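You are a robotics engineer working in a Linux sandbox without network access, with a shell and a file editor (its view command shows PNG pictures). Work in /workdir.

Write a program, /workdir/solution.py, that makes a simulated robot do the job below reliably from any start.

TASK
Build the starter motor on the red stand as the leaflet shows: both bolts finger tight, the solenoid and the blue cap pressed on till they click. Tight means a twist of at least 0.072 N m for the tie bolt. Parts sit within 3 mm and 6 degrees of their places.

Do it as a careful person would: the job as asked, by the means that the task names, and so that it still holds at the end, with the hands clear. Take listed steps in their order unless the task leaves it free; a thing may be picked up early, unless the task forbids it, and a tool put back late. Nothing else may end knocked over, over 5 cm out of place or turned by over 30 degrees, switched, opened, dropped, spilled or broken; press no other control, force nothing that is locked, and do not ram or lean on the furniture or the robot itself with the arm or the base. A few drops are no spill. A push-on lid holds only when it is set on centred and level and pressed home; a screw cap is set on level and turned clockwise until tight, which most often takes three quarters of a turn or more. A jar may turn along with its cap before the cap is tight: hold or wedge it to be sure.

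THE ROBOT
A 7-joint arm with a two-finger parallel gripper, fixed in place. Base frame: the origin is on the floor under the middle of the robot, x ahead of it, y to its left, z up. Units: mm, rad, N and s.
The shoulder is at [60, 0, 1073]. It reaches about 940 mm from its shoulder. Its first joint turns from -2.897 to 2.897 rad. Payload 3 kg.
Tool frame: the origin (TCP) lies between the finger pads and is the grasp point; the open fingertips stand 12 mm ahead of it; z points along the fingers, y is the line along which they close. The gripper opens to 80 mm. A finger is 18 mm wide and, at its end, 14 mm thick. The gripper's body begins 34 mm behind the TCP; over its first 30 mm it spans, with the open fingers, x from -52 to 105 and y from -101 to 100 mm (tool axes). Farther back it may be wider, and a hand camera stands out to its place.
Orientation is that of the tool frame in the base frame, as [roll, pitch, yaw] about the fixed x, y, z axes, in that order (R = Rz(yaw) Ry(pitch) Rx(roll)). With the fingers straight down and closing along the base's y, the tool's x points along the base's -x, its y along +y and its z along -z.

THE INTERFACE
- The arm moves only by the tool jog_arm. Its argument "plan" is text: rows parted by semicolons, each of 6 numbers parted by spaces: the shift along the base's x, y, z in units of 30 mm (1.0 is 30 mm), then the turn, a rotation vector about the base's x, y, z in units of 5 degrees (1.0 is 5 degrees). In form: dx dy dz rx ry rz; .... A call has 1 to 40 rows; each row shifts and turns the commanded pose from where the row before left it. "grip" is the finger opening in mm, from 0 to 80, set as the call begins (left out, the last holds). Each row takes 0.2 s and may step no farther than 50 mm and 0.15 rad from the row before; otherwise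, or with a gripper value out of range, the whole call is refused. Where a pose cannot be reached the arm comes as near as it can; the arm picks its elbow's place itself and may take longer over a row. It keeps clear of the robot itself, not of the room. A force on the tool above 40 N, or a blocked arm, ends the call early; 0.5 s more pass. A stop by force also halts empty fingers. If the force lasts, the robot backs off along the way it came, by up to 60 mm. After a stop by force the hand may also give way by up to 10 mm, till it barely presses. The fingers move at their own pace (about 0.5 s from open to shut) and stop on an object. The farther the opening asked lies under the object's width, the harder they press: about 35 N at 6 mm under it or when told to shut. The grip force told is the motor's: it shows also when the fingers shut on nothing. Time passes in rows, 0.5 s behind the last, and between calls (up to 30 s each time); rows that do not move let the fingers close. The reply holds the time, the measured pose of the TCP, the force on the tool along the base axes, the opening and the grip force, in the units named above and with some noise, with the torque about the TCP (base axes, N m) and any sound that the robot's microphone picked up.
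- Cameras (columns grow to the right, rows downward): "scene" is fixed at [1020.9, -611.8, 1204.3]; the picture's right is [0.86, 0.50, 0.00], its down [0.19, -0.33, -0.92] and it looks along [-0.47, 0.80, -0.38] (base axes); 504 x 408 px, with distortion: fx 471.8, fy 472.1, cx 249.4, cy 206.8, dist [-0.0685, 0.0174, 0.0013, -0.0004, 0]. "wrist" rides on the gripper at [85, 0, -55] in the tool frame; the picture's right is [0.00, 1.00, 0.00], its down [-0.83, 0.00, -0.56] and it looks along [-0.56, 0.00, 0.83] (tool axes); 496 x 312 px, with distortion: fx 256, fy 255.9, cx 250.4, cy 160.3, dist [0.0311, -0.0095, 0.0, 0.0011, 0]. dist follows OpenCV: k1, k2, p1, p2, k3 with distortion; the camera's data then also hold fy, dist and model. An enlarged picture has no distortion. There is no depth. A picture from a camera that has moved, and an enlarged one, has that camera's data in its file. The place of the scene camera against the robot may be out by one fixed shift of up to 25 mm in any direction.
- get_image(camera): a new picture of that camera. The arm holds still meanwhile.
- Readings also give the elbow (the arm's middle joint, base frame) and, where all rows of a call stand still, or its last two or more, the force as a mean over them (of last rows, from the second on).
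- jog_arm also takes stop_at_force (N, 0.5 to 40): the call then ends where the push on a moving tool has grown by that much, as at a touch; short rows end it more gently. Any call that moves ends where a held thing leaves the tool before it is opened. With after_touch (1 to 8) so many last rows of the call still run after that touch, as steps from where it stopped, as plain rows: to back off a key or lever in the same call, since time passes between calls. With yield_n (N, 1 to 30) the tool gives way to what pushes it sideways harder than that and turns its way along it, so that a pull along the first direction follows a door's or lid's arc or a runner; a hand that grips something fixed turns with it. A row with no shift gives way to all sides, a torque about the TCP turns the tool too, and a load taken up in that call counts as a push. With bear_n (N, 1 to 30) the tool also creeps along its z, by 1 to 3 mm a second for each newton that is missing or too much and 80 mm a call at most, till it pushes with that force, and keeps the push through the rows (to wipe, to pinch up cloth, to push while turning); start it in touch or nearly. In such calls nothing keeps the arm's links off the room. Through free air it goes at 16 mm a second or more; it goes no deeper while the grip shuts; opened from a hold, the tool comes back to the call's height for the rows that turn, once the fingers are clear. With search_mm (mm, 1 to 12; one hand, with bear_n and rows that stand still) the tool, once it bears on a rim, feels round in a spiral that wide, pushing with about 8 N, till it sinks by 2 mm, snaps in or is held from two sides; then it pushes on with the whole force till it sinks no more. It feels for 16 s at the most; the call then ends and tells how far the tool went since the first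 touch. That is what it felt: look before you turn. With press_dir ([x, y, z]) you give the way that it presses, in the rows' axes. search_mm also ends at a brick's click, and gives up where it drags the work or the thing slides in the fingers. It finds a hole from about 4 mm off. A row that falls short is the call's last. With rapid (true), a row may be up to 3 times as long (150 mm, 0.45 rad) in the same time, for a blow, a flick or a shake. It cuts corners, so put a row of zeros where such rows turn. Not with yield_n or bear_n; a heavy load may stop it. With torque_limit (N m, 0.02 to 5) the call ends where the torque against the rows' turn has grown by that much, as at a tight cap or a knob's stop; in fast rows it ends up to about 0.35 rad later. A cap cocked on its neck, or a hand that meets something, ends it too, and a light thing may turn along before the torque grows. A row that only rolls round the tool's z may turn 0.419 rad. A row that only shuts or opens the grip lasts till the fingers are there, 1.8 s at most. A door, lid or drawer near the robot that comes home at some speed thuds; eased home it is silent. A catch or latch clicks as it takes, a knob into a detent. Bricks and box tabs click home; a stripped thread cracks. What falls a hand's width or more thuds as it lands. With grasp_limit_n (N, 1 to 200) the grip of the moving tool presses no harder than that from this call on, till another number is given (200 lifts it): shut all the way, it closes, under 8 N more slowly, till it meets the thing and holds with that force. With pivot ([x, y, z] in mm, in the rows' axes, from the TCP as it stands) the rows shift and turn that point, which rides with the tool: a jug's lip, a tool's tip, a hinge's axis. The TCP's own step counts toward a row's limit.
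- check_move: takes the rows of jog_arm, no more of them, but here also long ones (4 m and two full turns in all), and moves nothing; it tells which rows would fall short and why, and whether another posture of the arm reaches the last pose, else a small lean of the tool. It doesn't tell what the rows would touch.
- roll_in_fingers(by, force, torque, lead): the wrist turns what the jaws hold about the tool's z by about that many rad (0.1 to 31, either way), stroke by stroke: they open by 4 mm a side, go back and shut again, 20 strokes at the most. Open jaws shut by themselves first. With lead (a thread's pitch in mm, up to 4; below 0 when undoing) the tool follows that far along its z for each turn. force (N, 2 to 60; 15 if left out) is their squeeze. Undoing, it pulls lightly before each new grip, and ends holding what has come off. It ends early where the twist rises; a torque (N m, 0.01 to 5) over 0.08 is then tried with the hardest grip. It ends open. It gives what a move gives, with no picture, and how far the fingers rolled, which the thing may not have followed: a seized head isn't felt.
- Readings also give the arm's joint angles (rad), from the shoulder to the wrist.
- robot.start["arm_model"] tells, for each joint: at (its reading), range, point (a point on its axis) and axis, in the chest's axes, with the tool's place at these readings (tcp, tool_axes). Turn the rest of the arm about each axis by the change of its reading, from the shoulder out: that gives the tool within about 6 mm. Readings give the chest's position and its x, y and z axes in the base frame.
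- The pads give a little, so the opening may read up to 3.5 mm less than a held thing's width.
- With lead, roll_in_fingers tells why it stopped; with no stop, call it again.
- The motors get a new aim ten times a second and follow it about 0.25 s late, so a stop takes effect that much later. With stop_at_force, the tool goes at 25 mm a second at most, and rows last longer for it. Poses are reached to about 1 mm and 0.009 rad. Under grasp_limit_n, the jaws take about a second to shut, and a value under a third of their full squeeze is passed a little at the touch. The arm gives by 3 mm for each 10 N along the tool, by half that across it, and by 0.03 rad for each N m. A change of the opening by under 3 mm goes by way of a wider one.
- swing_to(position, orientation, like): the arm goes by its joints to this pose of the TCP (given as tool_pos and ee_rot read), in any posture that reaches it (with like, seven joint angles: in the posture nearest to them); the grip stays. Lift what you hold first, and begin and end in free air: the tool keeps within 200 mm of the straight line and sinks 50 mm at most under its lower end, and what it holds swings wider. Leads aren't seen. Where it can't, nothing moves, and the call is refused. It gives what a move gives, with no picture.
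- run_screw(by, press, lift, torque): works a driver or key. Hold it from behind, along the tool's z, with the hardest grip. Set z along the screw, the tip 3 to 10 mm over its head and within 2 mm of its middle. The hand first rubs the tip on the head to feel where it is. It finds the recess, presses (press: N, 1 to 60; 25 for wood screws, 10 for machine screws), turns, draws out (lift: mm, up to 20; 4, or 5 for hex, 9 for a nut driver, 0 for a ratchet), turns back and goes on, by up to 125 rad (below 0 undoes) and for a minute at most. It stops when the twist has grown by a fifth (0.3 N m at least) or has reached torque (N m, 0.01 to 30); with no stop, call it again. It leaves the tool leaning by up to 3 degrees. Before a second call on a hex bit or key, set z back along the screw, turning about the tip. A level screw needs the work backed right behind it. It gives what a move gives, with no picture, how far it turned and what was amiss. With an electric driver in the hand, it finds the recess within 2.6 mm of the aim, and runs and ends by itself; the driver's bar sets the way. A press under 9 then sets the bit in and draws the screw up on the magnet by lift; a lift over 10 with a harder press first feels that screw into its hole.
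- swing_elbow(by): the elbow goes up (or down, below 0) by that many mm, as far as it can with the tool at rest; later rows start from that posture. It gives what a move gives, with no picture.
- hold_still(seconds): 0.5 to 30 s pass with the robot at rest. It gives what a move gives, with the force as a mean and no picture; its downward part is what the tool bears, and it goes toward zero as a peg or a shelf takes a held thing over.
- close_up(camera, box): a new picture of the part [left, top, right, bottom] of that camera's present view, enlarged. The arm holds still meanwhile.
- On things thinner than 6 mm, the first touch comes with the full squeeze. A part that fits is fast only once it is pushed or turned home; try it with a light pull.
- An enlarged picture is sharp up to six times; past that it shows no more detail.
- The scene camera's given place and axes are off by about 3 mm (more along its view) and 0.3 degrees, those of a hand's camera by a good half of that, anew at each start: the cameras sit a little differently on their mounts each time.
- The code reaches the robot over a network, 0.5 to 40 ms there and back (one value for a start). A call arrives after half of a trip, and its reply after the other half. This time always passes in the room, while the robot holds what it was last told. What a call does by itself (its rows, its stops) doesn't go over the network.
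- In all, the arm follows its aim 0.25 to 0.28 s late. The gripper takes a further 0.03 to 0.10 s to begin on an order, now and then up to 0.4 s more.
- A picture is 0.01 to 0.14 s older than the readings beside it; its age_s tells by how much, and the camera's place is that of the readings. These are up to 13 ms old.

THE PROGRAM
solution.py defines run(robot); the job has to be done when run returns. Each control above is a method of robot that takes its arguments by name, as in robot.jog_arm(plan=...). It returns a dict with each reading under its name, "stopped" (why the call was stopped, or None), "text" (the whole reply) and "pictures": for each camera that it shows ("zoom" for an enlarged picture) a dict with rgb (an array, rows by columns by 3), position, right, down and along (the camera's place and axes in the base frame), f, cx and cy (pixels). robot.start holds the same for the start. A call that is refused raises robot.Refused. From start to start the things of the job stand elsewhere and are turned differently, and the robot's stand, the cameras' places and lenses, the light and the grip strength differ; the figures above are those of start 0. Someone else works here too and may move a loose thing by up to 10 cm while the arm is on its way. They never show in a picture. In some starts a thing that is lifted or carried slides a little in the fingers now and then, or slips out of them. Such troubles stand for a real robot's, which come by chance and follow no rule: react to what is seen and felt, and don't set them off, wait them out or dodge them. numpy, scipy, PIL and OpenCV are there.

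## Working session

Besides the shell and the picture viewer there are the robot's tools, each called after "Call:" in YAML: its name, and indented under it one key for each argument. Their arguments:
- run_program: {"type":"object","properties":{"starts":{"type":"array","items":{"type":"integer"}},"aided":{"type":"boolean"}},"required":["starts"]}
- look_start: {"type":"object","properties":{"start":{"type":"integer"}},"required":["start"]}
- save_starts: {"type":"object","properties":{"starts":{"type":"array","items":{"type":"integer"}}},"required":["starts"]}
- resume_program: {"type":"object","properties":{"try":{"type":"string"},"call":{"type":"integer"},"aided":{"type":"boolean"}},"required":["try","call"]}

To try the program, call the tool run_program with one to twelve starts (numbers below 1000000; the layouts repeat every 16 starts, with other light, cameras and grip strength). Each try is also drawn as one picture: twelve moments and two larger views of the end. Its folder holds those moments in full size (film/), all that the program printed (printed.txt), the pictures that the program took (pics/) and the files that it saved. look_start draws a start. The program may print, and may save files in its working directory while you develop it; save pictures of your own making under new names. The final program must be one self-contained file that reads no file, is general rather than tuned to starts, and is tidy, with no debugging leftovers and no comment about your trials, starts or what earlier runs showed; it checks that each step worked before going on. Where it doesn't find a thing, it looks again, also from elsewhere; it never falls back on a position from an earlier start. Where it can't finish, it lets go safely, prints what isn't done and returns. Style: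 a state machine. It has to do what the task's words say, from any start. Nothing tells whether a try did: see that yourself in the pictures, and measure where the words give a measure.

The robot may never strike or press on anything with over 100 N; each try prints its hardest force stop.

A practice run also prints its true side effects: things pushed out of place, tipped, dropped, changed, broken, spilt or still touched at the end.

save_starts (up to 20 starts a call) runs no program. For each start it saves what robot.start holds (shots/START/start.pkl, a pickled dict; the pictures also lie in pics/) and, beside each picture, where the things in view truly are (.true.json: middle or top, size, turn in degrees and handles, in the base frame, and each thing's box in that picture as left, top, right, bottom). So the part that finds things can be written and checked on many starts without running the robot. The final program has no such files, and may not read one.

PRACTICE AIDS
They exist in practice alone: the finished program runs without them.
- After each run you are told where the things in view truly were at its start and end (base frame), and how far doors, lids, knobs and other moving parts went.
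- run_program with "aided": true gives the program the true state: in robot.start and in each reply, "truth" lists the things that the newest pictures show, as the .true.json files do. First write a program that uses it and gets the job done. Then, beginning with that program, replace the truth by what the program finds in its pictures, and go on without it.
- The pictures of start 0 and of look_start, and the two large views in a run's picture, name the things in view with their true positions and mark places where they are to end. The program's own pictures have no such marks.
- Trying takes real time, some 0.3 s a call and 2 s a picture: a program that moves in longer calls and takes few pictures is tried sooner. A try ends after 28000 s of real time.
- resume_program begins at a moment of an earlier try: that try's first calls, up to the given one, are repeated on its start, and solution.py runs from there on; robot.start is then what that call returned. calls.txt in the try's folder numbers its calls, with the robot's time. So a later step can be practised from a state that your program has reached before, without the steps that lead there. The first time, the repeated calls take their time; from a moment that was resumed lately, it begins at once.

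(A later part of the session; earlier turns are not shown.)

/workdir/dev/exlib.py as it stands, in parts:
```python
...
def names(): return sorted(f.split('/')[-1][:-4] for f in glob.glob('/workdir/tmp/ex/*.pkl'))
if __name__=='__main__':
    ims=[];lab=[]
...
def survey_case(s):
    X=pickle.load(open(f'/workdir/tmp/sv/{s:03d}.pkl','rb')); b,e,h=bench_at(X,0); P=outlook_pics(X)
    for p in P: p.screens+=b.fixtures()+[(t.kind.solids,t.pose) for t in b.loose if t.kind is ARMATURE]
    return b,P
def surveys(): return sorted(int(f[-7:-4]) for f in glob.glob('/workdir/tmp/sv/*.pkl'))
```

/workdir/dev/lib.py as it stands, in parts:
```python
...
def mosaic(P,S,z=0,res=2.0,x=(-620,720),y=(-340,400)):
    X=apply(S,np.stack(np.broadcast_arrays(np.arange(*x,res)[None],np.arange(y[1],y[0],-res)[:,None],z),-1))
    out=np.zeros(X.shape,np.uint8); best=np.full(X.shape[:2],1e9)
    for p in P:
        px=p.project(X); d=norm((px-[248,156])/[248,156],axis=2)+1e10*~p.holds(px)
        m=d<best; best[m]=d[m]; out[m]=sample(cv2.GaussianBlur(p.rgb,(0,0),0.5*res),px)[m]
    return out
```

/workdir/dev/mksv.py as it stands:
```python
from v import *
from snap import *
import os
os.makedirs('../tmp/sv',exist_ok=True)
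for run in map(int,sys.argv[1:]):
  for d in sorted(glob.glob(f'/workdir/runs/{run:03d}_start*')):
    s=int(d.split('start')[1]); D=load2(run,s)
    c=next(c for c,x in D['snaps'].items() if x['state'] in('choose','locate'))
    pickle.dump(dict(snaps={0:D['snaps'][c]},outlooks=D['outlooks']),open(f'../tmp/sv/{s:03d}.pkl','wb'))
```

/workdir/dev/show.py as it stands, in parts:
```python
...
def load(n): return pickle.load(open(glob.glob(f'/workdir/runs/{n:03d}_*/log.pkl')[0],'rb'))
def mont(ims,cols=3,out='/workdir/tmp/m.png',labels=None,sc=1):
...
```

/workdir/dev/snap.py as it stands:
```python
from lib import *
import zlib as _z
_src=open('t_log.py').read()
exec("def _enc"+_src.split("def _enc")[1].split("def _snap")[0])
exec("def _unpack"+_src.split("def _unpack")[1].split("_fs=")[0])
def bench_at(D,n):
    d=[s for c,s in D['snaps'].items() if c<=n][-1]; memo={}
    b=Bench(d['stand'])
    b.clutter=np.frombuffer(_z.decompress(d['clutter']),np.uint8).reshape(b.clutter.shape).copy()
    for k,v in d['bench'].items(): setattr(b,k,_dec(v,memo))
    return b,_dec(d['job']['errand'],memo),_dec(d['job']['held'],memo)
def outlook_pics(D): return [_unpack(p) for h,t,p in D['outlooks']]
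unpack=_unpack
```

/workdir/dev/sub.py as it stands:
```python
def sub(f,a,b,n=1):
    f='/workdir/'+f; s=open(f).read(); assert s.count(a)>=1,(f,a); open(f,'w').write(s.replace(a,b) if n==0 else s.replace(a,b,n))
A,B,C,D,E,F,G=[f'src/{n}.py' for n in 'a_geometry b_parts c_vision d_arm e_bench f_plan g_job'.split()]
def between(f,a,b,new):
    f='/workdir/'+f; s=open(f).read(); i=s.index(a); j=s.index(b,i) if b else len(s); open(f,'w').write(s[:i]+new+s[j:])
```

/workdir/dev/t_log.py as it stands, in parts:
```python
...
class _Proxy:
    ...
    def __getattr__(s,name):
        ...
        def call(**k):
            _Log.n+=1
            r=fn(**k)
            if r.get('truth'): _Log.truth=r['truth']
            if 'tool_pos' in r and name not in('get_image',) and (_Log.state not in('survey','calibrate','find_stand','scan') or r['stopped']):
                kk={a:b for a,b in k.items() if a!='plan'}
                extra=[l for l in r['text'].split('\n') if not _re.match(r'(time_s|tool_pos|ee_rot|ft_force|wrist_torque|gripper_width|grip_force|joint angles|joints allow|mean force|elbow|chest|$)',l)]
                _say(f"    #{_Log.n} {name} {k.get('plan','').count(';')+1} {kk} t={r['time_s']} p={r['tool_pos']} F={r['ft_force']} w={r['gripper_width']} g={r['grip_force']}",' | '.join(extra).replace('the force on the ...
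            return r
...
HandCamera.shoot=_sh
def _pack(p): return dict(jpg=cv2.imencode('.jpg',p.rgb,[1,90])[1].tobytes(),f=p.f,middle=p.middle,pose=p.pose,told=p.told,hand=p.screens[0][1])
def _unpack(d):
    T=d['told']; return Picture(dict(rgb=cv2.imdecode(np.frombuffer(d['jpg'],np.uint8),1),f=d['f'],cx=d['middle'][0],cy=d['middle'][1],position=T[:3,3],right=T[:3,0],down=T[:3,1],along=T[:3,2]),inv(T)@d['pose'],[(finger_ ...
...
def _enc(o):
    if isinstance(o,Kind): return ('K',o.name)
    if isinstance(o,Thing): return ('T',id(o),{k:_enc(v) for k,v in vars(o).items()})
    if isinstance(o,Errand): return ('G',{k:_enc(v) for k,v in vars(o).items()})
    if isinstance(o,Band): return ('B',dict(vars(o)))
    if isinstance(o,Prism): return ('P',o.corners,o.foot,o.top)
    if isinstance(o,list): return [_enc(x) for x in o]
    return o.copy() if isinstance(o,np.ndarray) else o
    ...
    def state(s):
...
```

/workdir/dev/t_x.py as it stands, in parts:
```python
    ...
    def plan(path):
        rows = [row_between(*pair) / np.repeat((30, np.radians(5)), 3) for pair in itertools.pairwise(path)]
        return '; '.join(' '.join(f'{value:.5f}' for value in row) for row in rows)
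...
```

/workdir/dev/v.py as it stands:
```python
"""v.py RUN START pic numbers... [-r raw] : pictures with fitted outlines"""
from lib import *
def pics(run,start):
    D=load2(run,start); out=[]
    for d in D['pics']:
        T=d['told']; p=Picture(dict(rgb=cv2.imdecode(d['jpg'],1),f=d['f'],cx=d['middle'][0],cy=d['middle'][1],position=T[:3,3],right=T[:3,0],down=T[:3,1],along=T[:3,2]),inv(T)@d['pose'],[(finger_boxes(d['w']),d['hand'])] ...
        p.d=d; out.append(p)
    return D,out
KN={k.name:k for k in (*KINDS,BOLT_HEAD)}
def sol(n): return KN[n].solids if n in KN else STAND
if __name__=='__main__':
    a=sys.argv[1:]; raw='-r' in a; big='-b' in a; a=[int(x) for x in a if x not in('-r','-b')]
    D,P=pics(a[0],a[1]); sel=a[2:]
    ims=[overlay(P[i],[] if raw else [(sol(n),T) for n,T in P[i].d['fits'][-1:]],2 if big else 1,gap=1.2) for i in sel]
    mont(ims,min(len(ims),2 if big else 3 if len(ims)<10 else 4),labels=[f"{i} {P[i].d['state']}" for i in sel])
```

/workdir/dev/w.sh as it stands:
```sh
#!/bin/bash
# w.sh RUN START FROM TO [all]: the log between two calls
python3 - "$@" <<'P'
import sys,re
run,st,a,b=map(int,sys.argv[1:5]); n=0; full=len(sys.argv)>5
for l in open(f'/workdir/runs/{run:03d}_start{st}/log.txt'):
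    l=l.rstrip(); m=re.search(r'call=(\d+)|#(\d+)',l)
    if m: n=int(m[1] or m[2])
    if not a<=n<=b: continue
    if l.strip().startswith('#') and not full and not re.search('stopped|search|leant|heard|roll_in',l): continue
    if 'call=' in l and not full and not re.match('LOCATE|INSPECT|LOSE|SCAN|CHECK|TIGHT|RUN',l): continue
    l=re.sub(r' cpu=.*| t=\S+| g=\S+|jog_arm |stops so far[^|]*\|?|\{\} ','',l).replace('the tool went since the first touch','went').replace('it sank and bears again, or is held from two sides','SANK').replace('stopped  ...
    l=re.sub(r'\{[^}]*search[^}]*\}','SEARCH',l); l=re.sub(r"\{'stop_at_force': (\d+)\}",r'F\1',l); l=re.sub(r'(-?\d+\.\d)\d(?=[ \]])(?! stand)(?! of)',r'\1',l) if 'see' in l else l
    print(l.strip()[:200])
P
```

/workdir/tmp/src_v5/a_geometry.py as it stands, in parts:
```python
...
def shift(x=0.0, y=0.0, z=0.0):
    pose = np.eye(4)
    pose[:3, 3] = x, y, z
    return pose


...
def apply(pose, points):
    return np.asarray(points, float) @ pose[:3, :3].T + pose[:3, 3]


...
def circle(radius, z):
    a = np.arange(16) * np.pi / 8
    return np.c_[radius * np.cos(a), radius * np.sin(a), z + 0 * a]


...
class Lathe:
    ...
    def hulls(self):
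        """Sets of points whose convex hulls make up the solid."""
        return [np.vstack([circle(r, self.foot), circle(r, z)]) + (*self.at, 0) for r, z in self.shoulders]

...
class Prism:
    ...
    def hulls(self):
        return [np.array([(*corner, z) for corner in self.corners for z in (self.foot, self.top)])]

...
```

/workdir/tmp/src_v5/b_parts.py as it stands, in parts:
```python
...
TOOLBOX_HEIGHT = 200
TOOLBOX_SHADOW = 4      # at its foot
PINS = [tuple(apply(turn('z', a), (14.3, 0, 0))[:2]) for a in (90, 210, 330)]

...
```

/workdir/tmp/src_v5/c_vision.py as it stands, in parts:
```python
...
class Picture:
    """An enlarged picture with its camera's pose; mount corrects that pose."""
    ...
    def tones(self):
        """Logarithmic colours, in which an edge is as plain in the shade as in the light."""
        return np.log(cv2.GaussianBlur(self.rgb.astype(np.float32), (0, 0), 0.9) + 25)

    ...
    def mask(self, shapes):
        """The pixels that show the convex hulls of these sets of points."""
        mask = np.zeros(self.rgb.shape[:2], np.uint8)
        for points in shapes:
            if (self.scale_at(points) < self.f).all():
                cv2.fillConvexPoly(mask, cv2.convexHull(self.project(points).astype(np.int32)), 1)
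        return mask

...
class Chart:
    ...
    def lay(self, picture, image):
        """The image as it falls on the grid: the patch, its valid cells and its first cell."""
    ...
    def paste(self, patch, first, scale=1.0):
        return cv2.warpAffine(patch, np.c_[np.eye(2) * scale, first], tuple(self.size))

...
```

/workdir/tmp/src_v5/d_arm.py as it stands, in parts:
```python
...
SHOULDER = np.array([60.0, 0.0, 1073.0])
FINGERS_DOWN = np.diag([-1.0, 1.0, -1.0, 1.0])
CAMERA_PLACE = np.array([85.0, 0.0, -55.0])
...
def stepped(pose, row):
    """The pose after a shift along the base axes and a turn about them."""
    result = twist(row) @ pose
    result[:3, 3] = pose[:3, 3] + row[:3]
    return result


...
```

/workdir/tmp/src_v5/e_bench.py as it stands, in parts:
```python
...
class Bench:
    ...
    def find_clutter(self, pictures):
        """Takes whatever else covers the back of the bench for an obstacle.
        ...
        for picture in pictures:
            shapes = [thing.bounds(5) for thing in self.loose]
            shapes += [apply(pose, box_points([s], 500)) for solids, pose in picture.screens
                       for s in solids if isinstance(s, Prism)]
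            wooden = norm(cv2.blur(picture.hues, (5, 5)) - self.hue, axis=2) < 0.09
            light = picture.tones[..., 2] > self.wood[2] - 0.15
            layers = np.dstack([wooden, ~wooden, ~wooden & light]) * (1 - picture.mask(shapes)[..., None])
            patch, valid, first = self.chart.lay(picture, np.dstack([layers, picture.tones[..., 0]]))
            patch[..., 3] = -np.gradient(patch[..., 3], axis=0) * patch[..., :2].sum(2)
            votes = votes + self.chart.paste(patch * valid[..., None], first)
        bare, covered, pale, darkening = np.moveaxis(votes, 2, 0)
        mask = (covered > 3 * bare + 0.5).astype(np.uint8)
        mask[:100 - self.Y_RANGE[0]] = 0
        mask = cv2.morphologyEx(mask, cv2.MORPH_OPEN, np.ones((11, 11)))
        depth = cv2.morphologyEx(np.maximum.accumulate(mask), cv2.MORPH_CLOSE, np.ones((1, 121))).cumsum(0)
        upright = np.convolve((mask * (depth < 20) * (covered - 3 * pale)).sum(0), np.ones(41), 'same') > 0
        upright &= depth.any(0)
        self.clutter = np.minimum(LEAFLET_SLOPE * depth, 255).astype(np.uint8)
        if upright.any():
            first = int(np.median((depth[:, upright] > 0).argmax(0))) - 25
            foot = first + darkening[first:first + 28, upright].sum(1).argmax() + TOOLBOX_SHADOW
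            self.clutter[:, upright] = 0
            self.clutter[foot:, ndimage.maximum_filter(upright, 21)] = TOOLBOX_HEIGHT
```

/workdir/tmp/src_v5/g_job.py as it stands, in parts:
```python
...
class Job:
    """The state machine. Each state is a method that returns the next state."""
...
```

View /workdir/tmp/m.png

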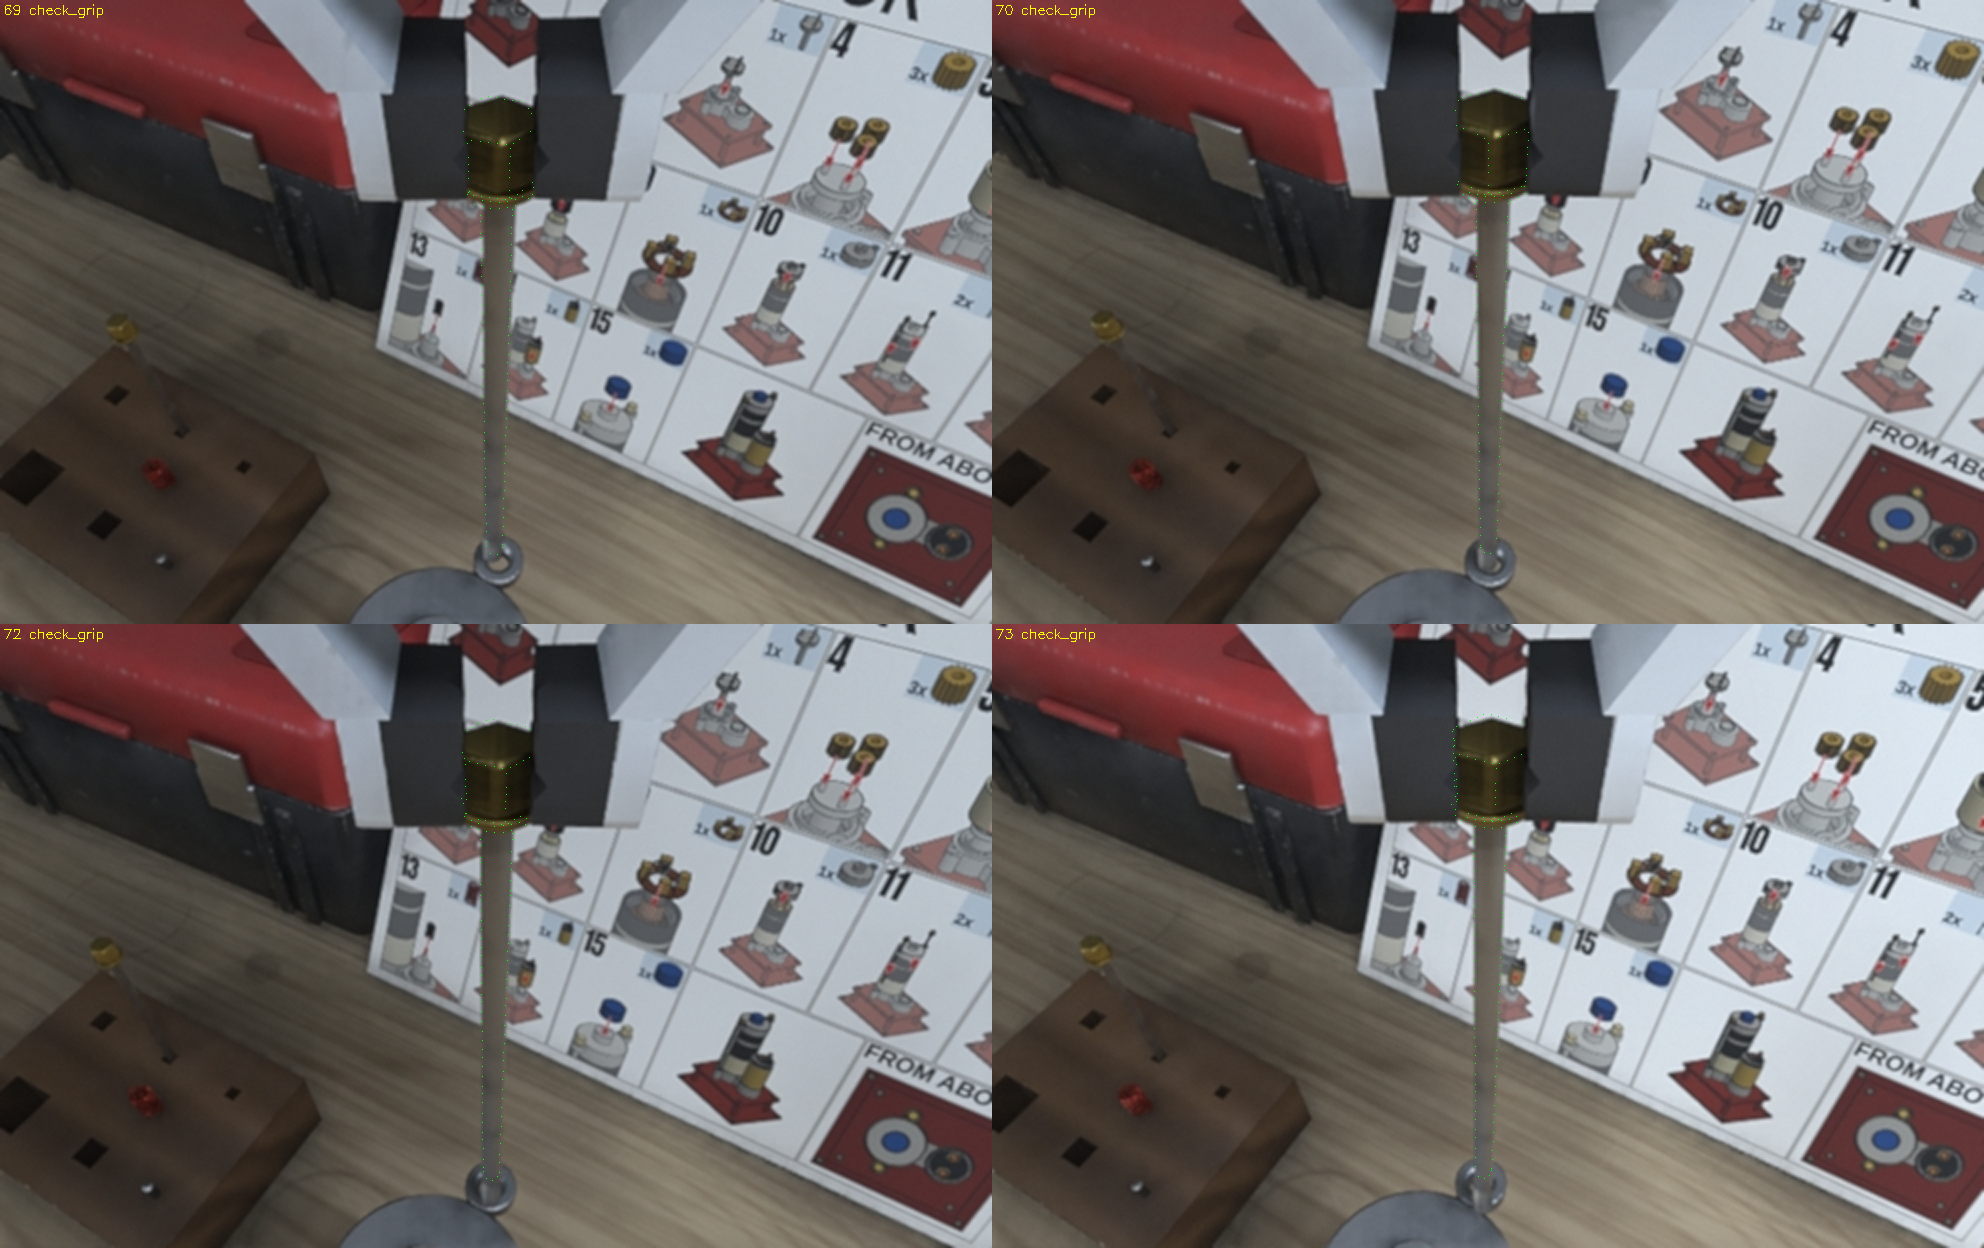

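```bash
cd /workdir && dev/w.sh 31 94 545 590 a | grep -v "^#.* 4 t=" | cut -c1-150; echo; dev/w.sh 31 95 217 232 a | grep -v "^#.* 4 t=" | cut -c1-150; echo; dev/w.sh 31 92 230 243 a | grep -v "^#.* 4 t=" | cut -c1-150; dev/w.sh 31 92 262 272 a | grep -v "^#.* 4 t=" | cut -c1-150; grep "#270" runs/031_start92/log.txt
```

```text
TAKE solenoid can call=545
#550 20 F5 p=[772.5, -147.1, 790.5] F=[-0.1, -0.2, 0.3] w=57.5
#551 2 {'grip': 0.0} p=[772.3, -146.9, 790.6] F=[-1.0, 1.8, 0.1] w=43.3
CARRY solenoid can call=551
#552 32 t=1586.5 p=[630.2, 26.4, 1004.4] F=[0.2, -0.1, -4.4] w=43.3
#553 swing_elbow 1 {'by': 200} p=[630.2, 26.1, 1004.7] F=[0.3, -0.6, -3.5] w=43.3 out of reach, approached as far as the arm can: row 1
#554 12 t=1591.0 p=[630.2, 26.5, 915.8] F=[1.0, -0.3, -4.6] w=43.3
CHECK_GRIP solenoid can call=554
see [101] 0.67 stand[56.4 -0.7 124.9 -0.1 0.1 -0.1] grip[-1.4 0.7 -0.1 -0.0 -0.1 0.0]
INSERT solenoid can call=555
#559 25 F8 p=[631.5, 26.8, 865.6] F=[0.1, 0.0, -3.5] w=43.3
#560 14 t=1605.5 p=[631.6, 26.6, 917.9] F=[0.3, 1.4, -4.0] w=43.3
AGAIN the part would not go in
CHECK_GRIP solenoid can call=560
see [102] 0.67 stand[56.5 0.3 126.7 -0.2 -0.1 0.0] grip[-1.3 0.9 0.1 -0.0 -0.2 0.1]
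INSERT solenoid can call=561
#564 25 F8 p=[631.2, 27.3, 865.0] F=[0.3, -0.1, -5.0] w=43.3
RELEASE solenoid can call=564
#565 2 {'grip': 50.0} p=[631.5, 27.6, 864.5] F=[-0.1, 0.7, -0.9] w=50.5
#566 15 t=1620.1 p=[631.0, 27.6, 924.7] F=[-0.5, -0.4, -0.2] w=50.5
INSPECT solenoid can call=566
#568 8 t=1622.8 p=[629.9, 26.7, 969.7] F=[0.6, -0.2, 0.5] w=50.5
#569 15 {'grip': 80.0} p=[627.8, 44.0, 954.2] F=[-0.2, -1.3, 0.1] w=79.9
see [103, 104] 0.70 stand[55.6 0.1 71.9 0.0 -0.0 0.8]
PRESS solenoid can call=570
#572 18 {'grip': 0.0} p=[628.3, 28.2, 915.8] F=[-0.7, -0.9, 0.5] w=0.0
#573 20 F4 p=[629.9, 28.8, 909.9] F=[-0.2, -0.4, 0.7] w=0.0 heard: snap | row 8: TOUCH
#574 8 t=1639.5 p=[630.2, 28.8, 909.1] F=[-5.5, -0.5, 13.9] w=0.0
#575 9 t=1642.0 p=[629.2, 28.5, 928.8] F=[0.5, 0.1, 0.0] w=0.0 heard: pop
AGAIN the part does not click
LOCATE solenoid can call=575
#576 8 t=1644.5 p=[630.8, 28.2, 965.5] F=[0.6, 0.3, 0.3] w=0.0
#577 15 {'grip': 80.0} p=[628.5, 33.4, 981.9] F=[-1.1, 0.6, -0.9] w=79.5
see [105] 0.74 stand[56.1 0.1 71.9 0.0 -0.0 0.4]
see [105] 0.74 stand[55.7 0.0 71.9 -0.0 0.3 0.2]
APPROACH solenoid can call=578
solenoid can cost 11.0 tilt 40 lean 40>40 partlean 0>0 w44 z52 open 58.0 skew 0,0
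#579 21 {'grip': 58.0} p=[629.6, 28.2, 924.1] F=[-0.8, -0.2, 0.1] w=57.7
see [106] 0.60 stand[55.7 0.0 71.8 -0.0 0.3 0.2]
TAKE solenoid can call=580
#585 20 F5 p=[629.9, 26.6, 862.0] F=[0.0, 0.4, 1.0] w=57.7
#586 2 {'grip': 0.0} p=[630.0, 26.6, 862.1] F=[0.3, -0.3, -0.2] w=44.1 heard: snap
#587 12 t=1672.8 p=[629.8, 28.9, 912.9] F=[-0.2, -0.8, -4.7] w=44.1 heard: pop
CARRY solenoid can call=587
#588 9 t=1675.5 p=[629.5, 28.1, 1002.4] F=[0.6, 0.2, -3.4] w=44.1
#589 12 t=1678.6 p=[630.2, 27.1, 918.4] F=[0.2, -0.6, -4.2] w=44.1
CHECK_GRIP solenoid can call=589
see [107] 0.77 stand[55.5 -0.3 127.7 -0.1 -0.1 -0.2] grip[-1.5 1.1 -0.2 0.0 -0.1 -0.0]
INSERT solenoid can call=590

#217 27 t=522.2 p=[675.0, 22.9, 883.5] F=[-0.3, -0.4, 0.1] w=16.6
CHECK_GRIP planet gear call=218
see [42] 0.60 stand[12.4 -6.3 114.8 -0.1 -0.0 120.1] grip[-0.4 -0.6 0.1 0.0 -0.0 -0.0]
INSERT planet gear call=219
#223 20 F8 p=[674.6, 23.7, 865.8] F=[-0.2, 0.1, 0.4] w=16.6 row 11: TOUCH
#224 6 t=534.6 p=[674.5, 23.8, 865.5] F=[-2.2, -0.7, 7.0] w=16.6
#225 5 t=536.3 p=[674.5, 23.7, 865.4] F=[0.2, 0.1, 0.1] w=16.6
#226 4 SEARCH p=[670.6, 22.5, 856.0] F=[4.3, -4.2, 8.6] w=16.4 went: [-4.7, -1.0, -0.3]
RELEASE planet gear call=226
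#231 2 {'grip': 24.5} p=[672.1, 23.2, 852.7] F=[-0.4, -0.3, -0.2] w=24.7
#232 8 t=564.5 p=[672.2, 23.3, 865.1] F=[0.0, 0.7, -0.8] w=24.7
INSPECT planet gear call=232

#230 30 t=503.5 p=[624.1, -79.1, 880.6] F=[0.4, -0.3, -0.3] w=16.0
CHECK_GRIP planet gear call=231
see [40] 0.62 stand[13.7 -6.0 114.5 0.0 0.1 -65.8] grip[0.1 -0.4 0.6 0.0 -0.0 -8.9]
INSERT planet gear call=232
#234 20 F8 p=[623.7, -77.4, 861.6] F=[0.7, 0.7, 1.5] w=16.0 row 14: TOUCH
#235 6 t=511.5 p=[623.8, -77.4, 861.5] F=[-1.1, 2.2, 8.1] w=16.0
#236 5 t=513.1 p=[623.4, -77.6, 861.6] F=[0.8, 1.2, 2.3] w=16.0
#237 4 SEARCH p=[623.1, -77.0, 853.9] F=[0.4, 2.2, 0.9] w=16.0 went: [-0.7, 0.2, -7.7] | row 4: SANK; RESET
RELEASE planet gear call=237
#239 2 {'grip': 24.5} p=[622.9, -76.9, 855.1] F=[-1.5, 0.7, -0.6] w=24.3
#240 8 t=520.6 p=[622.9, -77.0, 876.9] F=[-0.7, 0.2, 0.6] w=24.3
INSPECT planet gear call=240
#243 15 {'grip': 80.0} p=[618.3, -50.2, 912.6] F=[-0.3, -0.3, 0.1] w=79.8
see [41, 42] 0.51 stand[13.7 -7.9 97.7 -0.0 0.0 -66.3]
see [41, 42] 0.65 stand[0.8 -0.4 43.7 -0.2 -0.0 -0.8]
see [41, 42] 0.44 stand[1.6 14.0 97.4 0.0 -0.0 66.2]
see [41, 42] 0.43 stand[-11.4 -7.1 97.6 -0.0 0.0 -97.7]
CHOOSE ring gear call=262
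LOCATE ring gear call=262
#263 10 {'grip': 80.0} p=[470.2, -107.7, 873.8] F=[-0.1, -0.2, -0.4] w=80.1
see [49] 0.64 stand[42.1 -172.5 0.0 0.0 0.0 0.0]
APPROACH ring gear call=264
ring gear cost 2.0 tilt 0 lean 0>0 partlean 0>0 w60 z34 open 74.0 skew 0,0
#265 9 {'grip': 74.0} p=[457.1, -107.2, 812.1] F=[0.1, 0.4, -0.3] w=74.0
see [50] 0.62 stand[42.2 -172.5 -0.0 0.0 -0.0 0.0]
TAKE ring gear call=266
#269 13 F5 p=[457.2, -107.6, 774.3] F=[1.0, 0.3, 0.7] w=74.0
#270 2 {'grip': 0.0} p=[457.2, -107.6, 774.4] F=[-0.5, -0.4, -0.5] w=58.9  row 1: the force on the tool passed its limit at 40 N (the readings are fro
CARRY ring gear call=270
#271 17 t=660.9 p=[629.5, -64.4, 899.1] F=[0.4, 0.6, -0.5] w=59.2
#272 swing_elbow 1 {'by': 200} p=[629.4, -64.5, 899.2] F=[0.1, -0.1, -0.1] w=59.2 out of reach, approached as far as the arm can: row 1 |
    #270 jog_arm 2 {'grip': 0.0} t=655.6 p=[457.2, -107.6, 774.4] F=[-0.5, -0.4, -0.5] w=58.9 g=41.9 stops so far: 1, the hardest at 40 N | stopped in row 1: the force on the tool passed its limit at 40 N (the readings are from after the stop); RESET
```

```bash
cd /workdir/dev && mv ../runs/031_start85 ../runs/x031_start85 && python3 mksv.py 31; mv ../runs/x031_start85 ../runs/031_start85; cat e7.py; cat lib.py | head -60; grep -l "pop" ../runs/*/log.txt; python3 - <<'E'
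from exlib import *
for s in surveys():
    if s<80: continue
    b,P=survey_case(s); c=b.clutter==TOOLBOX_HEIGHT
    cols=np.nonzero(c[-1])[0]
    print(s,s%16,(cols.min()-560,cols.max()-560,c[:,cols[len(cols)//2]].argmax()-260) if len(cols) else None)
E
```

```text
from exlib import *
ims=[];lab=[]
for s in surveys():
    b,P=survey_case(s)
    if 'n' in sys.argv: b.find_clutter(P)
    im=mosaic(P,b.stand,res=1.5,x=(-560,160),y=(130,330))
    c=b.clutter; 
    for x in range(0,720,3):
        ys=np.nonzero(c[:,x])[0]
        if len(ys) and 131<ys[0]-260<329: im[int((330-(ys[0]-260))/1.5),int(x/1.5)]=(0,255,0) if c[ys[0],x]>100 else (255,0,0)
    ims.append(im); lab.append(f'{s} L{s%16} {(np.diff(c.astype(int),axis=0)>150).any(1).argmax()-259}')
mont(ims,4,labels=lab)
import glob,sys,time
from show import *
for f in sorted(glob.glob('/workdir/src/[a-y]_*.py')): exec(compile(open(f).read(),f,'exec'))
np.set_printoptions(suppress=True,linewidth=200,precision=2)
def overlay(p,things,sc=2,flip=True,gap=0.8):
    im=cv2.resize(p.rgb,None,fx=sc,fy=sc,interpolation=cv2.INTER_CUBIC)
    for solids,pose in things:
        for u,v in p.outline(solids,pose,gap)[1]:
            x,y=int(round((u+.5)*sc-.5)),int(round((v+.5)*sc-.5)); im[y,x]=(0,255,0)
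    return im[::-1,::-1] if flip else im
def six(T): return np.r_[T[:3,3],np.degrees(Rotation.from_matrix(T[:3,:3]).as_rotvec())]
def refine_shape(P,solids,poses,reach=0.6,skip=(),tie=True):
    """returns new solids with each lathe vertex refitted"""
    if not isinstance(poses,list): poses=[poses]*len(P)
    O=[p.outline(solids,T,0.5) for p,T in zip(P,poses)]
    M=[]
    for p,T,(pts,px,n) in zip(P,poses,O):
        if len(pts)<5: continue
        sc=p.scale_at(apply(T,pts)).mean(); re=max(reach*sc,1.2)
        off,w=p.nearest_edges(px,n,re); w=w/(1+(off/(0.7*re))**2)**2
        J=np.stack([((p.project(apply(T,pts+e*0.01))-px)*n).sum(1)/0.01 for e in np.eye(3)],1)
        M.append(np.c_[pts,J,off,w,p.agreement(px,n)])
    M=np.vstack(M); out=[]; info=[]
    for si,s in enumerate(solids):
        if si in skip: out.append(s); continue
        if isinstance(s,Prism):
            txt=''
            for nn,o in zip(s.normals,s.offsets):
                m=(abs(M[:,:2]@nn-o)<1e-3)&(abs(s.distance(M[:,:3]))<1e-3)&(abs(M[:,2]-s.top)<1e-3)
                A=np.c_[M[m,3:5]@nn,M[m,5]];w=M[m,7]
                d=np.linalg.solve(A.T@(A*w[:,None])+np.eye(2)*20,A.T@(w*M[m,6])); txt+=f' n{nn} {o+d[0]:.2f} z{s.top+d[1]:.2f} ({M[m,8].mean() if m.any() else 0:.1f})'
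            info.append(txt); out.append(s); continue
        rel=M[:,:2]-s.at; r=norm(rel,axis=1); Jr=(M[:,3:5]*rel).sum(1)/np.maximum(r,1e-6)
        n=len(s.section); A=np.eye(2*n+2)*30; b=np.zeros(2*n+2); q=[]
        for i,(ri,zi) in enumerate(s.section):
            j=(i+1)%n; rj,zj=s.section[j]
            m=(abs(r-ri)<1e-3)&(abs(M[:,2]-zi)<1e-3); q.append((M[m,8].mean() if m.any() else 0,m.sum()))
            if ri==rj: m|=(abs(r-ri)<1e-3)&(M[:,2]>min(zi,zj)+1e-3)&(M[:,2]<max(zi,zj)-1e-3)
            B=np.zeros((m.sum(),2*n+2)); B[:,2*i]=Jr[m]; B[:,2*i+1]=M[m,5]
            if s.at.any(): B[:,-2:]=M[m,3:5]
            A+=B.T@(B*M[m,7:8]); b+=B.T@(M[m,7]*M[m,6])
            for k in (0,1):
                if s.section[i,k]==s.section[j,k]:
                    v=np.zeros(2*n+2); v[2*i+k]=1; v[2*j+k]=-1; A+=1e10*np.outer(v,v)
        d=np.linalg.solve(A,b); sec=np.round(s.section+d[:-2].reshape(-1,2)+1e-4,2); sec[s.section[:,0]==0,0]=0
        for i in range(n):
            for k in (0,1):
                if s.section[i,k]==s.section[i-1,k]: sec[i,k]=sec[i-1,k]
        out.append(Lathe(*sec,at=np.round(s.at+d[-2:],2)))
        info.append(' '.join(f'({a:g},{b_:g})'+(f'[{qq[0]:.1f}]' if qq[1] else '') for (a,b_),qq in zip(sec,q))+f' at {out[-1].at}')
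    return out,info
def section_map(P,T,rmax,z0,z1,at=(0,0),res=0.1,solids=None):
    r=np.arange(0,rmax,res); z=np.arange(z1,z0,-res); acc=0
    for p in P:
        for a in np.radians(np.arange(0,360,6)):
            X=np.stack(np.broadcast_arrays(at[0]+r*np.cos(a),at[1]+r*np.sin(a),z[:,None]),-1)
            px=p.project(apply(T,X)); t=p.project(apply(T,X+0.1*np.array([-np.sin(a),np.cos(a),0])))-px
            t/=norm(t,axis=2)[...,None]; e=sample(p.edge_field,px)
            acc=acc-(e[...,0]*(t[...,0]**2-t[...,1]**2)+e[...,1]*2*t[...,0]*t[...,1])
    return (np.clip(acc/acc.max(),0,1)**2*255).astype(np.uint8)
../runs/030_start66/log.txt
../runs/030_start79/log.txt
../runs/031_start94/log.txt
80 0 (np.int64(-560), np.int64(-170), np.int64(234))
81 1 (np.int64(-352), np.int64(-199), np.int64(226))
82 2 (np.int64(-330), np.int64(-181), np.int64(226))
83 3 (np.int64(-383), np.int64(-188), np.int64(226))
84 4 (np.int64(-539), np.int64(-193), np.int64(226))
86 6 (np.int64(-541), np.int64(-186), np.int64(227))
87 7 (np.int64(-286), np.int64(-207), np.int64(226))
88 8 (np.int64(-378), np.int64(415), np.int64(225))
92 12 (np.int64(-560), np.int64(-192), np.int64(227))
94 14 (np.int64(-471), np.int64(414), np.int64(227))
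95 15 (np.int64(-450), np.int64(-202), np.int64(226))
```

```bash
cd /workdir/dev && sed -n 60,120p lib.py; cat show.py | head -30; ls ../runs/031_start85/pics | head -30 | tr '\n' ' '; cat ../runs/031_start85/pics/$(ls ../runs/031_start85/pics | grep json | sed -n 20p); head -5 ../runs/031_start85/calls.txt
```

```text
    return (np.clip(acc/acc.max(),0,1)**2*255).astype(np.uint8)
def load2(n,s): return pickle.load(open(f'/workdir/runs/{n:03d}_start{s}/log.pkl','rb'))
def mosaic(P,S,z=0,res=2.0,x=(-620,720),y=(-340,400)):
    X=apply(S,np.stack(np.broadcast_arrays(np.arange(*x,res)[None],np.arange(y[1],y[0],-res)[:,None],z),-1))
    out=np.zeros(X.shape,np.uint8); best=np.full(X.shape[:2],1e9)
    for p in P:
        px=p.project(X); d=norm((px-[248,156])/[248,156],axis=2)+1e10*~p.holds(px)
        m=d<best; best[m]=d[m]; out[m]=sample(cv2.GaussianBlur(p.rgb,(0,0),0.5*res),px)[m]
    return out
import pickle, cv2, numpy as np, glob
def load(n): return pickle.load(open(glob.glob(f'/workdir/runs/{n:03d}_*/log.pkl')[0],'rb'))
def mont(ims,cols=3,out='/workdir/tmp/m.png',labels=None,sc=1):
    ims=[np.ascontiguousarray(i) for i in ims]
    if sc!=1: ims=[cv2.resize(i,None,fx=sc,fy=sc,interpolation=cv2.INTER_CUBIC if sc>1 else cv2.INTER_AREA) for i in ims]
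    ims=[i if i.ndim==3 else np.dstack([i]*3) for i in ims]
    H=max(i.shape[0] for i in ims);W=max(i.shape[1] for i in ims)
    rows=(len(ims)+cols-1)//cols
    o=np.zeros((rows*H,cols*W,3),np.uint8)
    for k,i in enumerate(ims):
        i=i.copy()
        cv2.putText(i,str(labels[k]) if labels is not None else str(k),(3,14),0,0.45,(255,255,0),1)
        o[k//cols*H:k//cols*H+i.shape[0],k%cols*W:k%cols*W+i.shape[1]]=i
    cv2.imwrite(out,o[:,:,::-1])
000_scene.json 000_scene.png 000_wrist.json 000_wrist.png 002_wrist.json 002_wrist.png 003_scene.json 003_scene.png 004_wrist.json 004_wrist.png 006_zoom.json 006_zoom.png 009_zoom.json 009_zoom.png 011_zoom.json 011_zoom.png 014_zoom.json 014_zoom.png 016_zoom.json 016_zoom.png 019_zoom.json 019_zoom.png 021_zoom.json 021_zoom.png 024_zoom.json 024_zoom.png 028_zoom.json 028_zoom.png 029_zoom.json 029_zoom.png {"position": [176.4, 464.5, 1190.8], "right": [-0.9705, 0.2413, 0.0024], "down": [0.2348, 0.9421, 0.2397], "along": [0.0555, 0.2331, -0.9708], "f": 639.3, "cx": 248.0, "cy": 140.3, "age_s": 0.035}1 1.0 s hold_still
2 1.0 s get_image
3 1.0 s get_image
4 1.1 s get_image
5 4.4 s jog_arm
```

```bash
cd /workdir/dev && cat > rp.py <<'E'
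"""rp.py RUN START: replays the survey from a run's pictures and stores it as a survey case"""
from exlib import *
import json, zlib, resource
class Fake:
    class Refused(Exception): pass
    def __init__(s,d):
        s.files=[f for f in sorted(glob.glob(d+'/pics/*.png')) if not f.split('/')[-1].startswith('000')]
        j=json.load(open(d+'/pics/000_wrist.json')); cam=Picture(dict(j,rgb=None)).told
        s.pose=shift(*cam[:3,3]); s.pose[:3,:3]=FINGERS_DOWN[:3,:3]; s.pose=s.pose@shift(*-CAMERA_PLACE); s.w=80
    def rep(s): return {'tool_pos':s.pose[:3,3],'ee_rot':Rotation.from_matrix(s.pose[:3,:3]).as_euler('xyz'),'ft_force':[0,0,0],'gripper_width':s.w,'joint angles':[0]*7,'stopped':None,'text':'','elbow':SHOULDER}
    def hold_still(s,**k): return s.rep()
    def jog_arm(s,plan,**k):
        for r in plan.split(';'): s.pose=stepped(s.pose,np.array(r.split(),float)*np.repeat((30,np.radians(5)),3))
        return s.rep()
    def get_image(s,**k):
        f=s.files.pop(0); return {'pictures':{f[:-4].split('_')[-1]:dict(json.load(open(f[:-3]+'json')),rgb=cv2.imread(f)[...,::-1].copy())}}
    close_up=get_image
exec("def _pack"+open('t_log.py').read().split("def _pack")[1].split("def _unpack")[0])
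import snap
if __name__=='__main__':
    run,st=map(int,sys.argv[1:3]); j=Job(Fake(f'/workdir/runs/{run:03d}_start{st}')); state=j.find_stand
    while state!=j.choose: t0=time.time(); n=state.__name__; state=state(); print(n,round(time.time()-t0),resource.getrusage(0).ru_maxrss//1024)
    b=j.bench
    sn=dict(stand=b.stand,bench={k:snap._enc(v) for k,v in vars(b).items() if k not in('chart','stand','clutter')},clutter=zlib.compress(b.clutter.tobytes()),job=dict(errand=None,held=None))
    pickle.dump(dict(snaps={0:sn},outlooks=[(o.hand,o.target,_pack(o.picture)) for o in j.outlooks]),open(f'../tmp/sv/{st:03d}.pkl','wb'))
E
python3 rp.py 31 85; cat > e7.py <<'E'
from exlib import *
ims=[];lab=[]
for s in [int(a) for a in sys.argv[1:] if a!='n'] or surveys():
    b,P=survey_case(s)
    if 'n' in sys.argv: b.find_clutter(P)
    im=mosaic(P,b.stand,res=1.5,x=(-660,500),y=(130,400))
    c=b.clutter; 
    for x in range(0,1060,3):
        ys=np.nonzero(c[:,x])[0]
        if len(ys) and 131<ys[0]-260<398: cv2.circle(im,(int((x+100)/1.5),int((400-(ys[0]-260))/1.5)),1,(0,255,0) if c[ys[0],x]>100 else (255,0,0),-1)
    ims.append(im); lab.append(f'{s} L{s%16} {(np.diff(c.astype(int),axis=0)>150).any(1).argmax()-259}')
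mont(ims,2,labels=lab)
E
python3 e7.py 80 85 88 94 84 86 92 95
```

```text
find_stand 0 137
calibrate 2 165
survey 28 347
```

View /workdir/tmp/m.png

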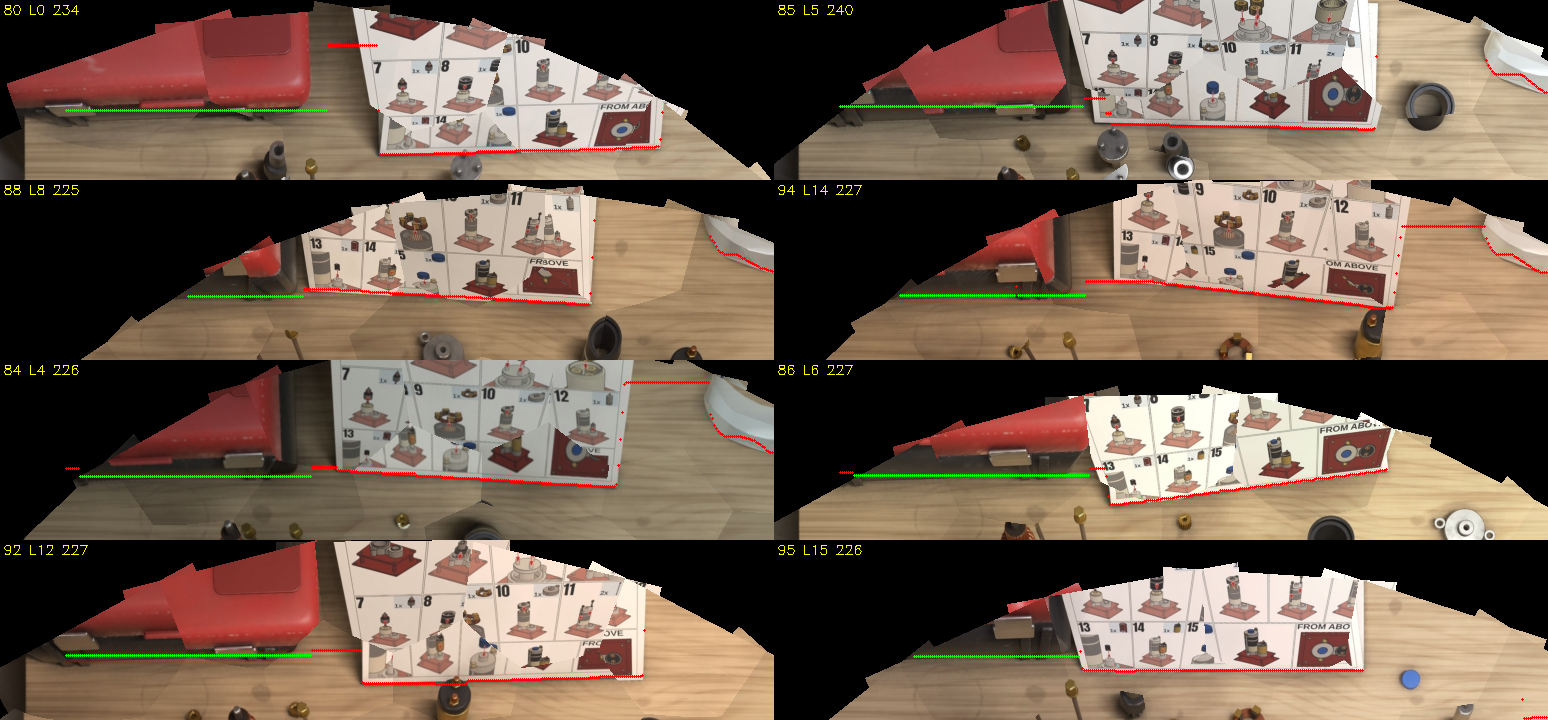

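```bash
cd /workdir/dev && cat > e8.py <<'E'
from exlib import *
for s in surveys():
    b,P=survey_case(s); cols=np.nonzero(b.clutter[-1]==200)[0]; cols=cols[(cols>100)&(cols<335)] if (b.clutter[-1]==200).any() else np.arange(220,335)
    if len(cols)<10: cols=np.arange(220,335)
    M=0
    for p in P:
        patch,valid,first=b.chart.lay(p,p.tones[...,1]*(1-p.mask([apply(p.screens[0][1],f.hulls()[0]*(1.2,0.92,1.1)) for f in p.screens[0][0]]))); M=np.maximum(M,b.chart.paste(patch*valid,first))
    pr=np.median(M[:,cols],1)[260+196:260+246:2]-b.wood[1]
    print(f'{s:3d} L{s%16:2d}',' '.join(f'{-v*10:2.0f}' for v in pr))
print('       ',' '.join(f'{y%100:2d}' for y in range(196,246,2)))
E
python3 e8.py
```

```text
 48 L 0  0  0  0  0  1  0  1  1  2  2  1  1  2  2  3  3  2  2  3  2  2  2  5  4  4
 49 L 1  0  0  0  0  1  1  0  0  2  2  1  1  2  3  4  4  4  5  5  5  6  6  6  6  6
 51 L 3 -1 -1 -0 -0 -0 -0 -0 -0  0  1  1  1  1  2  3  4  6  6  6  6  6  6  7  7  7
 53 L 5  0  1  1  1  1  1  1  1  2  2  2  2  2  3  4  5  4  4  3  3  3  3  3  2  5
 54 L 6  0  1  1  1  1  1  1  1  2  2  2  2  2  3  4  5  5  5  6  6  7  7  7  5  3
 55 L 7  0  0  1  0  1  1  1  1  1  2  2  1  2  3  4  5  6  6  6  6  7  7  8  8  9
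 56 L 8  1  1  1  1  1  1  1  1  2  3  2  2  3  3  5  6  6  7  7  7  8  8  8  8  8
 58 L10 -0 -0 -0 -0  0  0  0  0  1  2  1  1  1  2  3  5  5  5  5  6  6  7  7  6  5
 59 L11 -1 -1 -0 -0 -0 -0 -0 -0  0  1  1  1  1  2  3  4  5  5  5  5  6  6  6  6  6
 60 L12  0  1  1  1  1  1  1  1  2  2  2  2  2  3  4  4  3  2  2  3  1  5  6  5  5
 61 L13  0  1  0  1  1  1  1  1  2  2  2  2  3  3  4  5  5  3  3  2  3  3  3  3  5
 62 L14 -0 -0  0  0  0  0  0  0  1  2  1  1  2  2  3  4  5  5  5  5  6  6  7  7  6
 64 L 0  0  1  1  1  1  1  1  1  2  2  2  2  2  3  4  5  3  3  5  4  3  3  7  5  5
 65 L 1  1  1  1  1  2  2  2  2  3  3  2  3  3  4  5  6  6  7  7  7  7  8  8  8  8
 66 L 2  1  1  1  1  2  2  2  2  3  4  3  3  3  4  5  6  7  7  7  7  8  8  8  8  9
 68 L 4  1  1  1  1  1  1  1  1  2  2  2  2  3  3  4  5  4  5  4  4  5  4  3  3  2
 69 L 5  1  1  1  1  1  1  1  2  3  3  2  2  3  4  5  5  5  4  2  2  2  3  3  3  5
 70 L 6 -0 -0 -0 -0  0  0  0  0  1  2  1  1  2  2  3  5  6  6  6  6  7  7  8  7  6
 71 L 7  0  1  1  1  1  1  1  1  1  2  2  1  2  3  4  5  6  6  6  6  7  7  8  8  9
 73 L 9  0  1  1  1  1  1  1  1  1  3  2  2  3  3  4  6  6  6  7  7  8  8  8  8  8
 74 L10  0  0  0  0  1  1  1  1  2  2  1  2  2  3  4  5  4  5  5  5  6  6  7  6  4
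 76 L12  0  0  0  0  0  1  0  0  1  2  1  1  2  2  3  4  2  2  2  2  2  4  6  5  5
 78 L14  0  1  1  1  1  1  1  1  2  2  2  2  2  3  4  6  6  6  7  7  8  8  8  8  6
 79 L15  1  1  1  2  2  2  2  2  3  3  3  3  3  4  5  6  7  7  7  7  8  8  8  9  9
 80 L 0  1  1  1  1  1  1  2  2  2  2  2  2  2  3  5  5  5  5  6  7  6  6  6  6  5
 81 L 1  0  1  1  1  1  1  1  1  2  2  2  2  3  4  4  6  6  6  7  7  7  8  8  8  8
 82 L 2  0  0  0  0  1  1  0  0  1  2  2  1  2  2  4  5  6  6  7  7  7  7  8  8  8
 83 L 3 -1 -0 -0 -0 -0  0  0  0  1  2  1  1  2  3  4  6  6  6  6  6  7  7  7  7  7
 84 L 4 -0 -0  0  0  0  1  1  1  1  2  1  1  2  3  4  4  4  5  5  5  6  7  7  7  6
 85 L 5  1  1  1  1  2  2  2  2  3  3  2  2  3  4  6  6  6  6  7  7  8  8  7  7  7
 86 L 6  0  0  0  1  1  1  1  1  2  2  2  2  2  3  5  5  5  6  6  7  7  7  7  7  7
 87 L 7  0  0  0  0  1  1  0  0  1  2  1  1  2  3  5  5  5  6  6  6  6  6  6  7  7
 88 L 8  0  1  1  1  1  1  1  2  2  2  2  2  3  4  5  5  6  6  6  7  7  7  7  7  7
 92 L12  0  0  0  1  1  1  1  1  2  2  2  1  2  2  3  5  5  5  6  6  7  6  6  6  7
 94 L14 -0 -0 -0  0  0  0  1  1  1  2  1  1  1  2  4  5  5  5  5  6  6  6  7  7  7
 95 L15  0  1  1  1  1  1  2  2  2  3  2  2  3  4  5  7  7  7  7  7  8  8  8  9  9
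        96 98  0  2  4  6  8 10 12 14 16 18 20 22 24 26 28 30 32 34 36 38 40 42 44
```

```bash
cd /workdir/dev && python3 - <<'E'
from sub import *
sub(E,'''            patch[..., 3] = -np.gradient(patch[..., 3], axis=0) * patch[..., :2].sum(2)
''','''            patch[..., 3] *= patch[..., :2].sum(2)
''')
sub(E,"bare, covered, pale, darkening =","bare, covered, pale, tones =")
sub(E,'''            first = int(np.median((depth[:, upright] > 0).argmax(0))) - 25
            foot = first + darkening[first:first + 28, upright].sum(1).argmax() + TOOLBOX_SHADOW
''','''            first = int(np.median((depth[:, upright] > 0).argmax(0))) - 40
            shades = np.median((tones / (bare + covered + 1e-6))[first:first + 50, upright], 1)
            darkening = shades[:-8] - shades[8:]
            foot = first + 8 + (darkening >= min(0.25, darkening.max())).argmax()
''')
sub(B,"TOOLBOX_SHADOW = 4      # at its foot\n","")
E
cat > e8.py <<'E'
from exlib import *
for s in surveys():
    b,P=survey_case(s); b.find_clutter(P); c=(np.diff(b.clutter.astype(int),axis=0)>150); r=c.sum(1).argmax(); x=np.nonzero(c[r])[0]-560
    print(f'{s}:{r-259}[{x.min()},{x.max()}]' if len(x) else f'{s}:none',end=' ')
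E
python3 e8.py
```

```text
48:224[-560,-170] 49:224[-358,-197] 51:225[-376,-189] 53:223[-560,-190] 54:223[-541,-188] 55:223[-298,-212] 56:225[-372,-203] 58:224[-479,-197] 59:226[-408,659] 60:222[-560,-190] 61:222[-560,-197] 62:225[-470,-199] 64:222[-560,-174] 65:225[-369,-197] 66:225[-333,-190] 68:223[-535,-194] 69:222[-560,-189] 70:223[-546,-185] 71:229[-292,-205] 73:225[-323,-189] 74:224[-489,-189] 76:224[-560,-191] 78:224[-461,-197] 79:223[-405,-202] 80:223[-560,-170] 81:225[-352,-198] 82:226[-329,-181] 83:225[-387,-187] 84:224[-531,-194] 85:223[-560,-193] 86:223[-539,-187] 87:229[-287,-207] 88:224[-378,-203] 92:224[-560,-192] 94:225[-470,-192] 95:224[-446,-201] 
```

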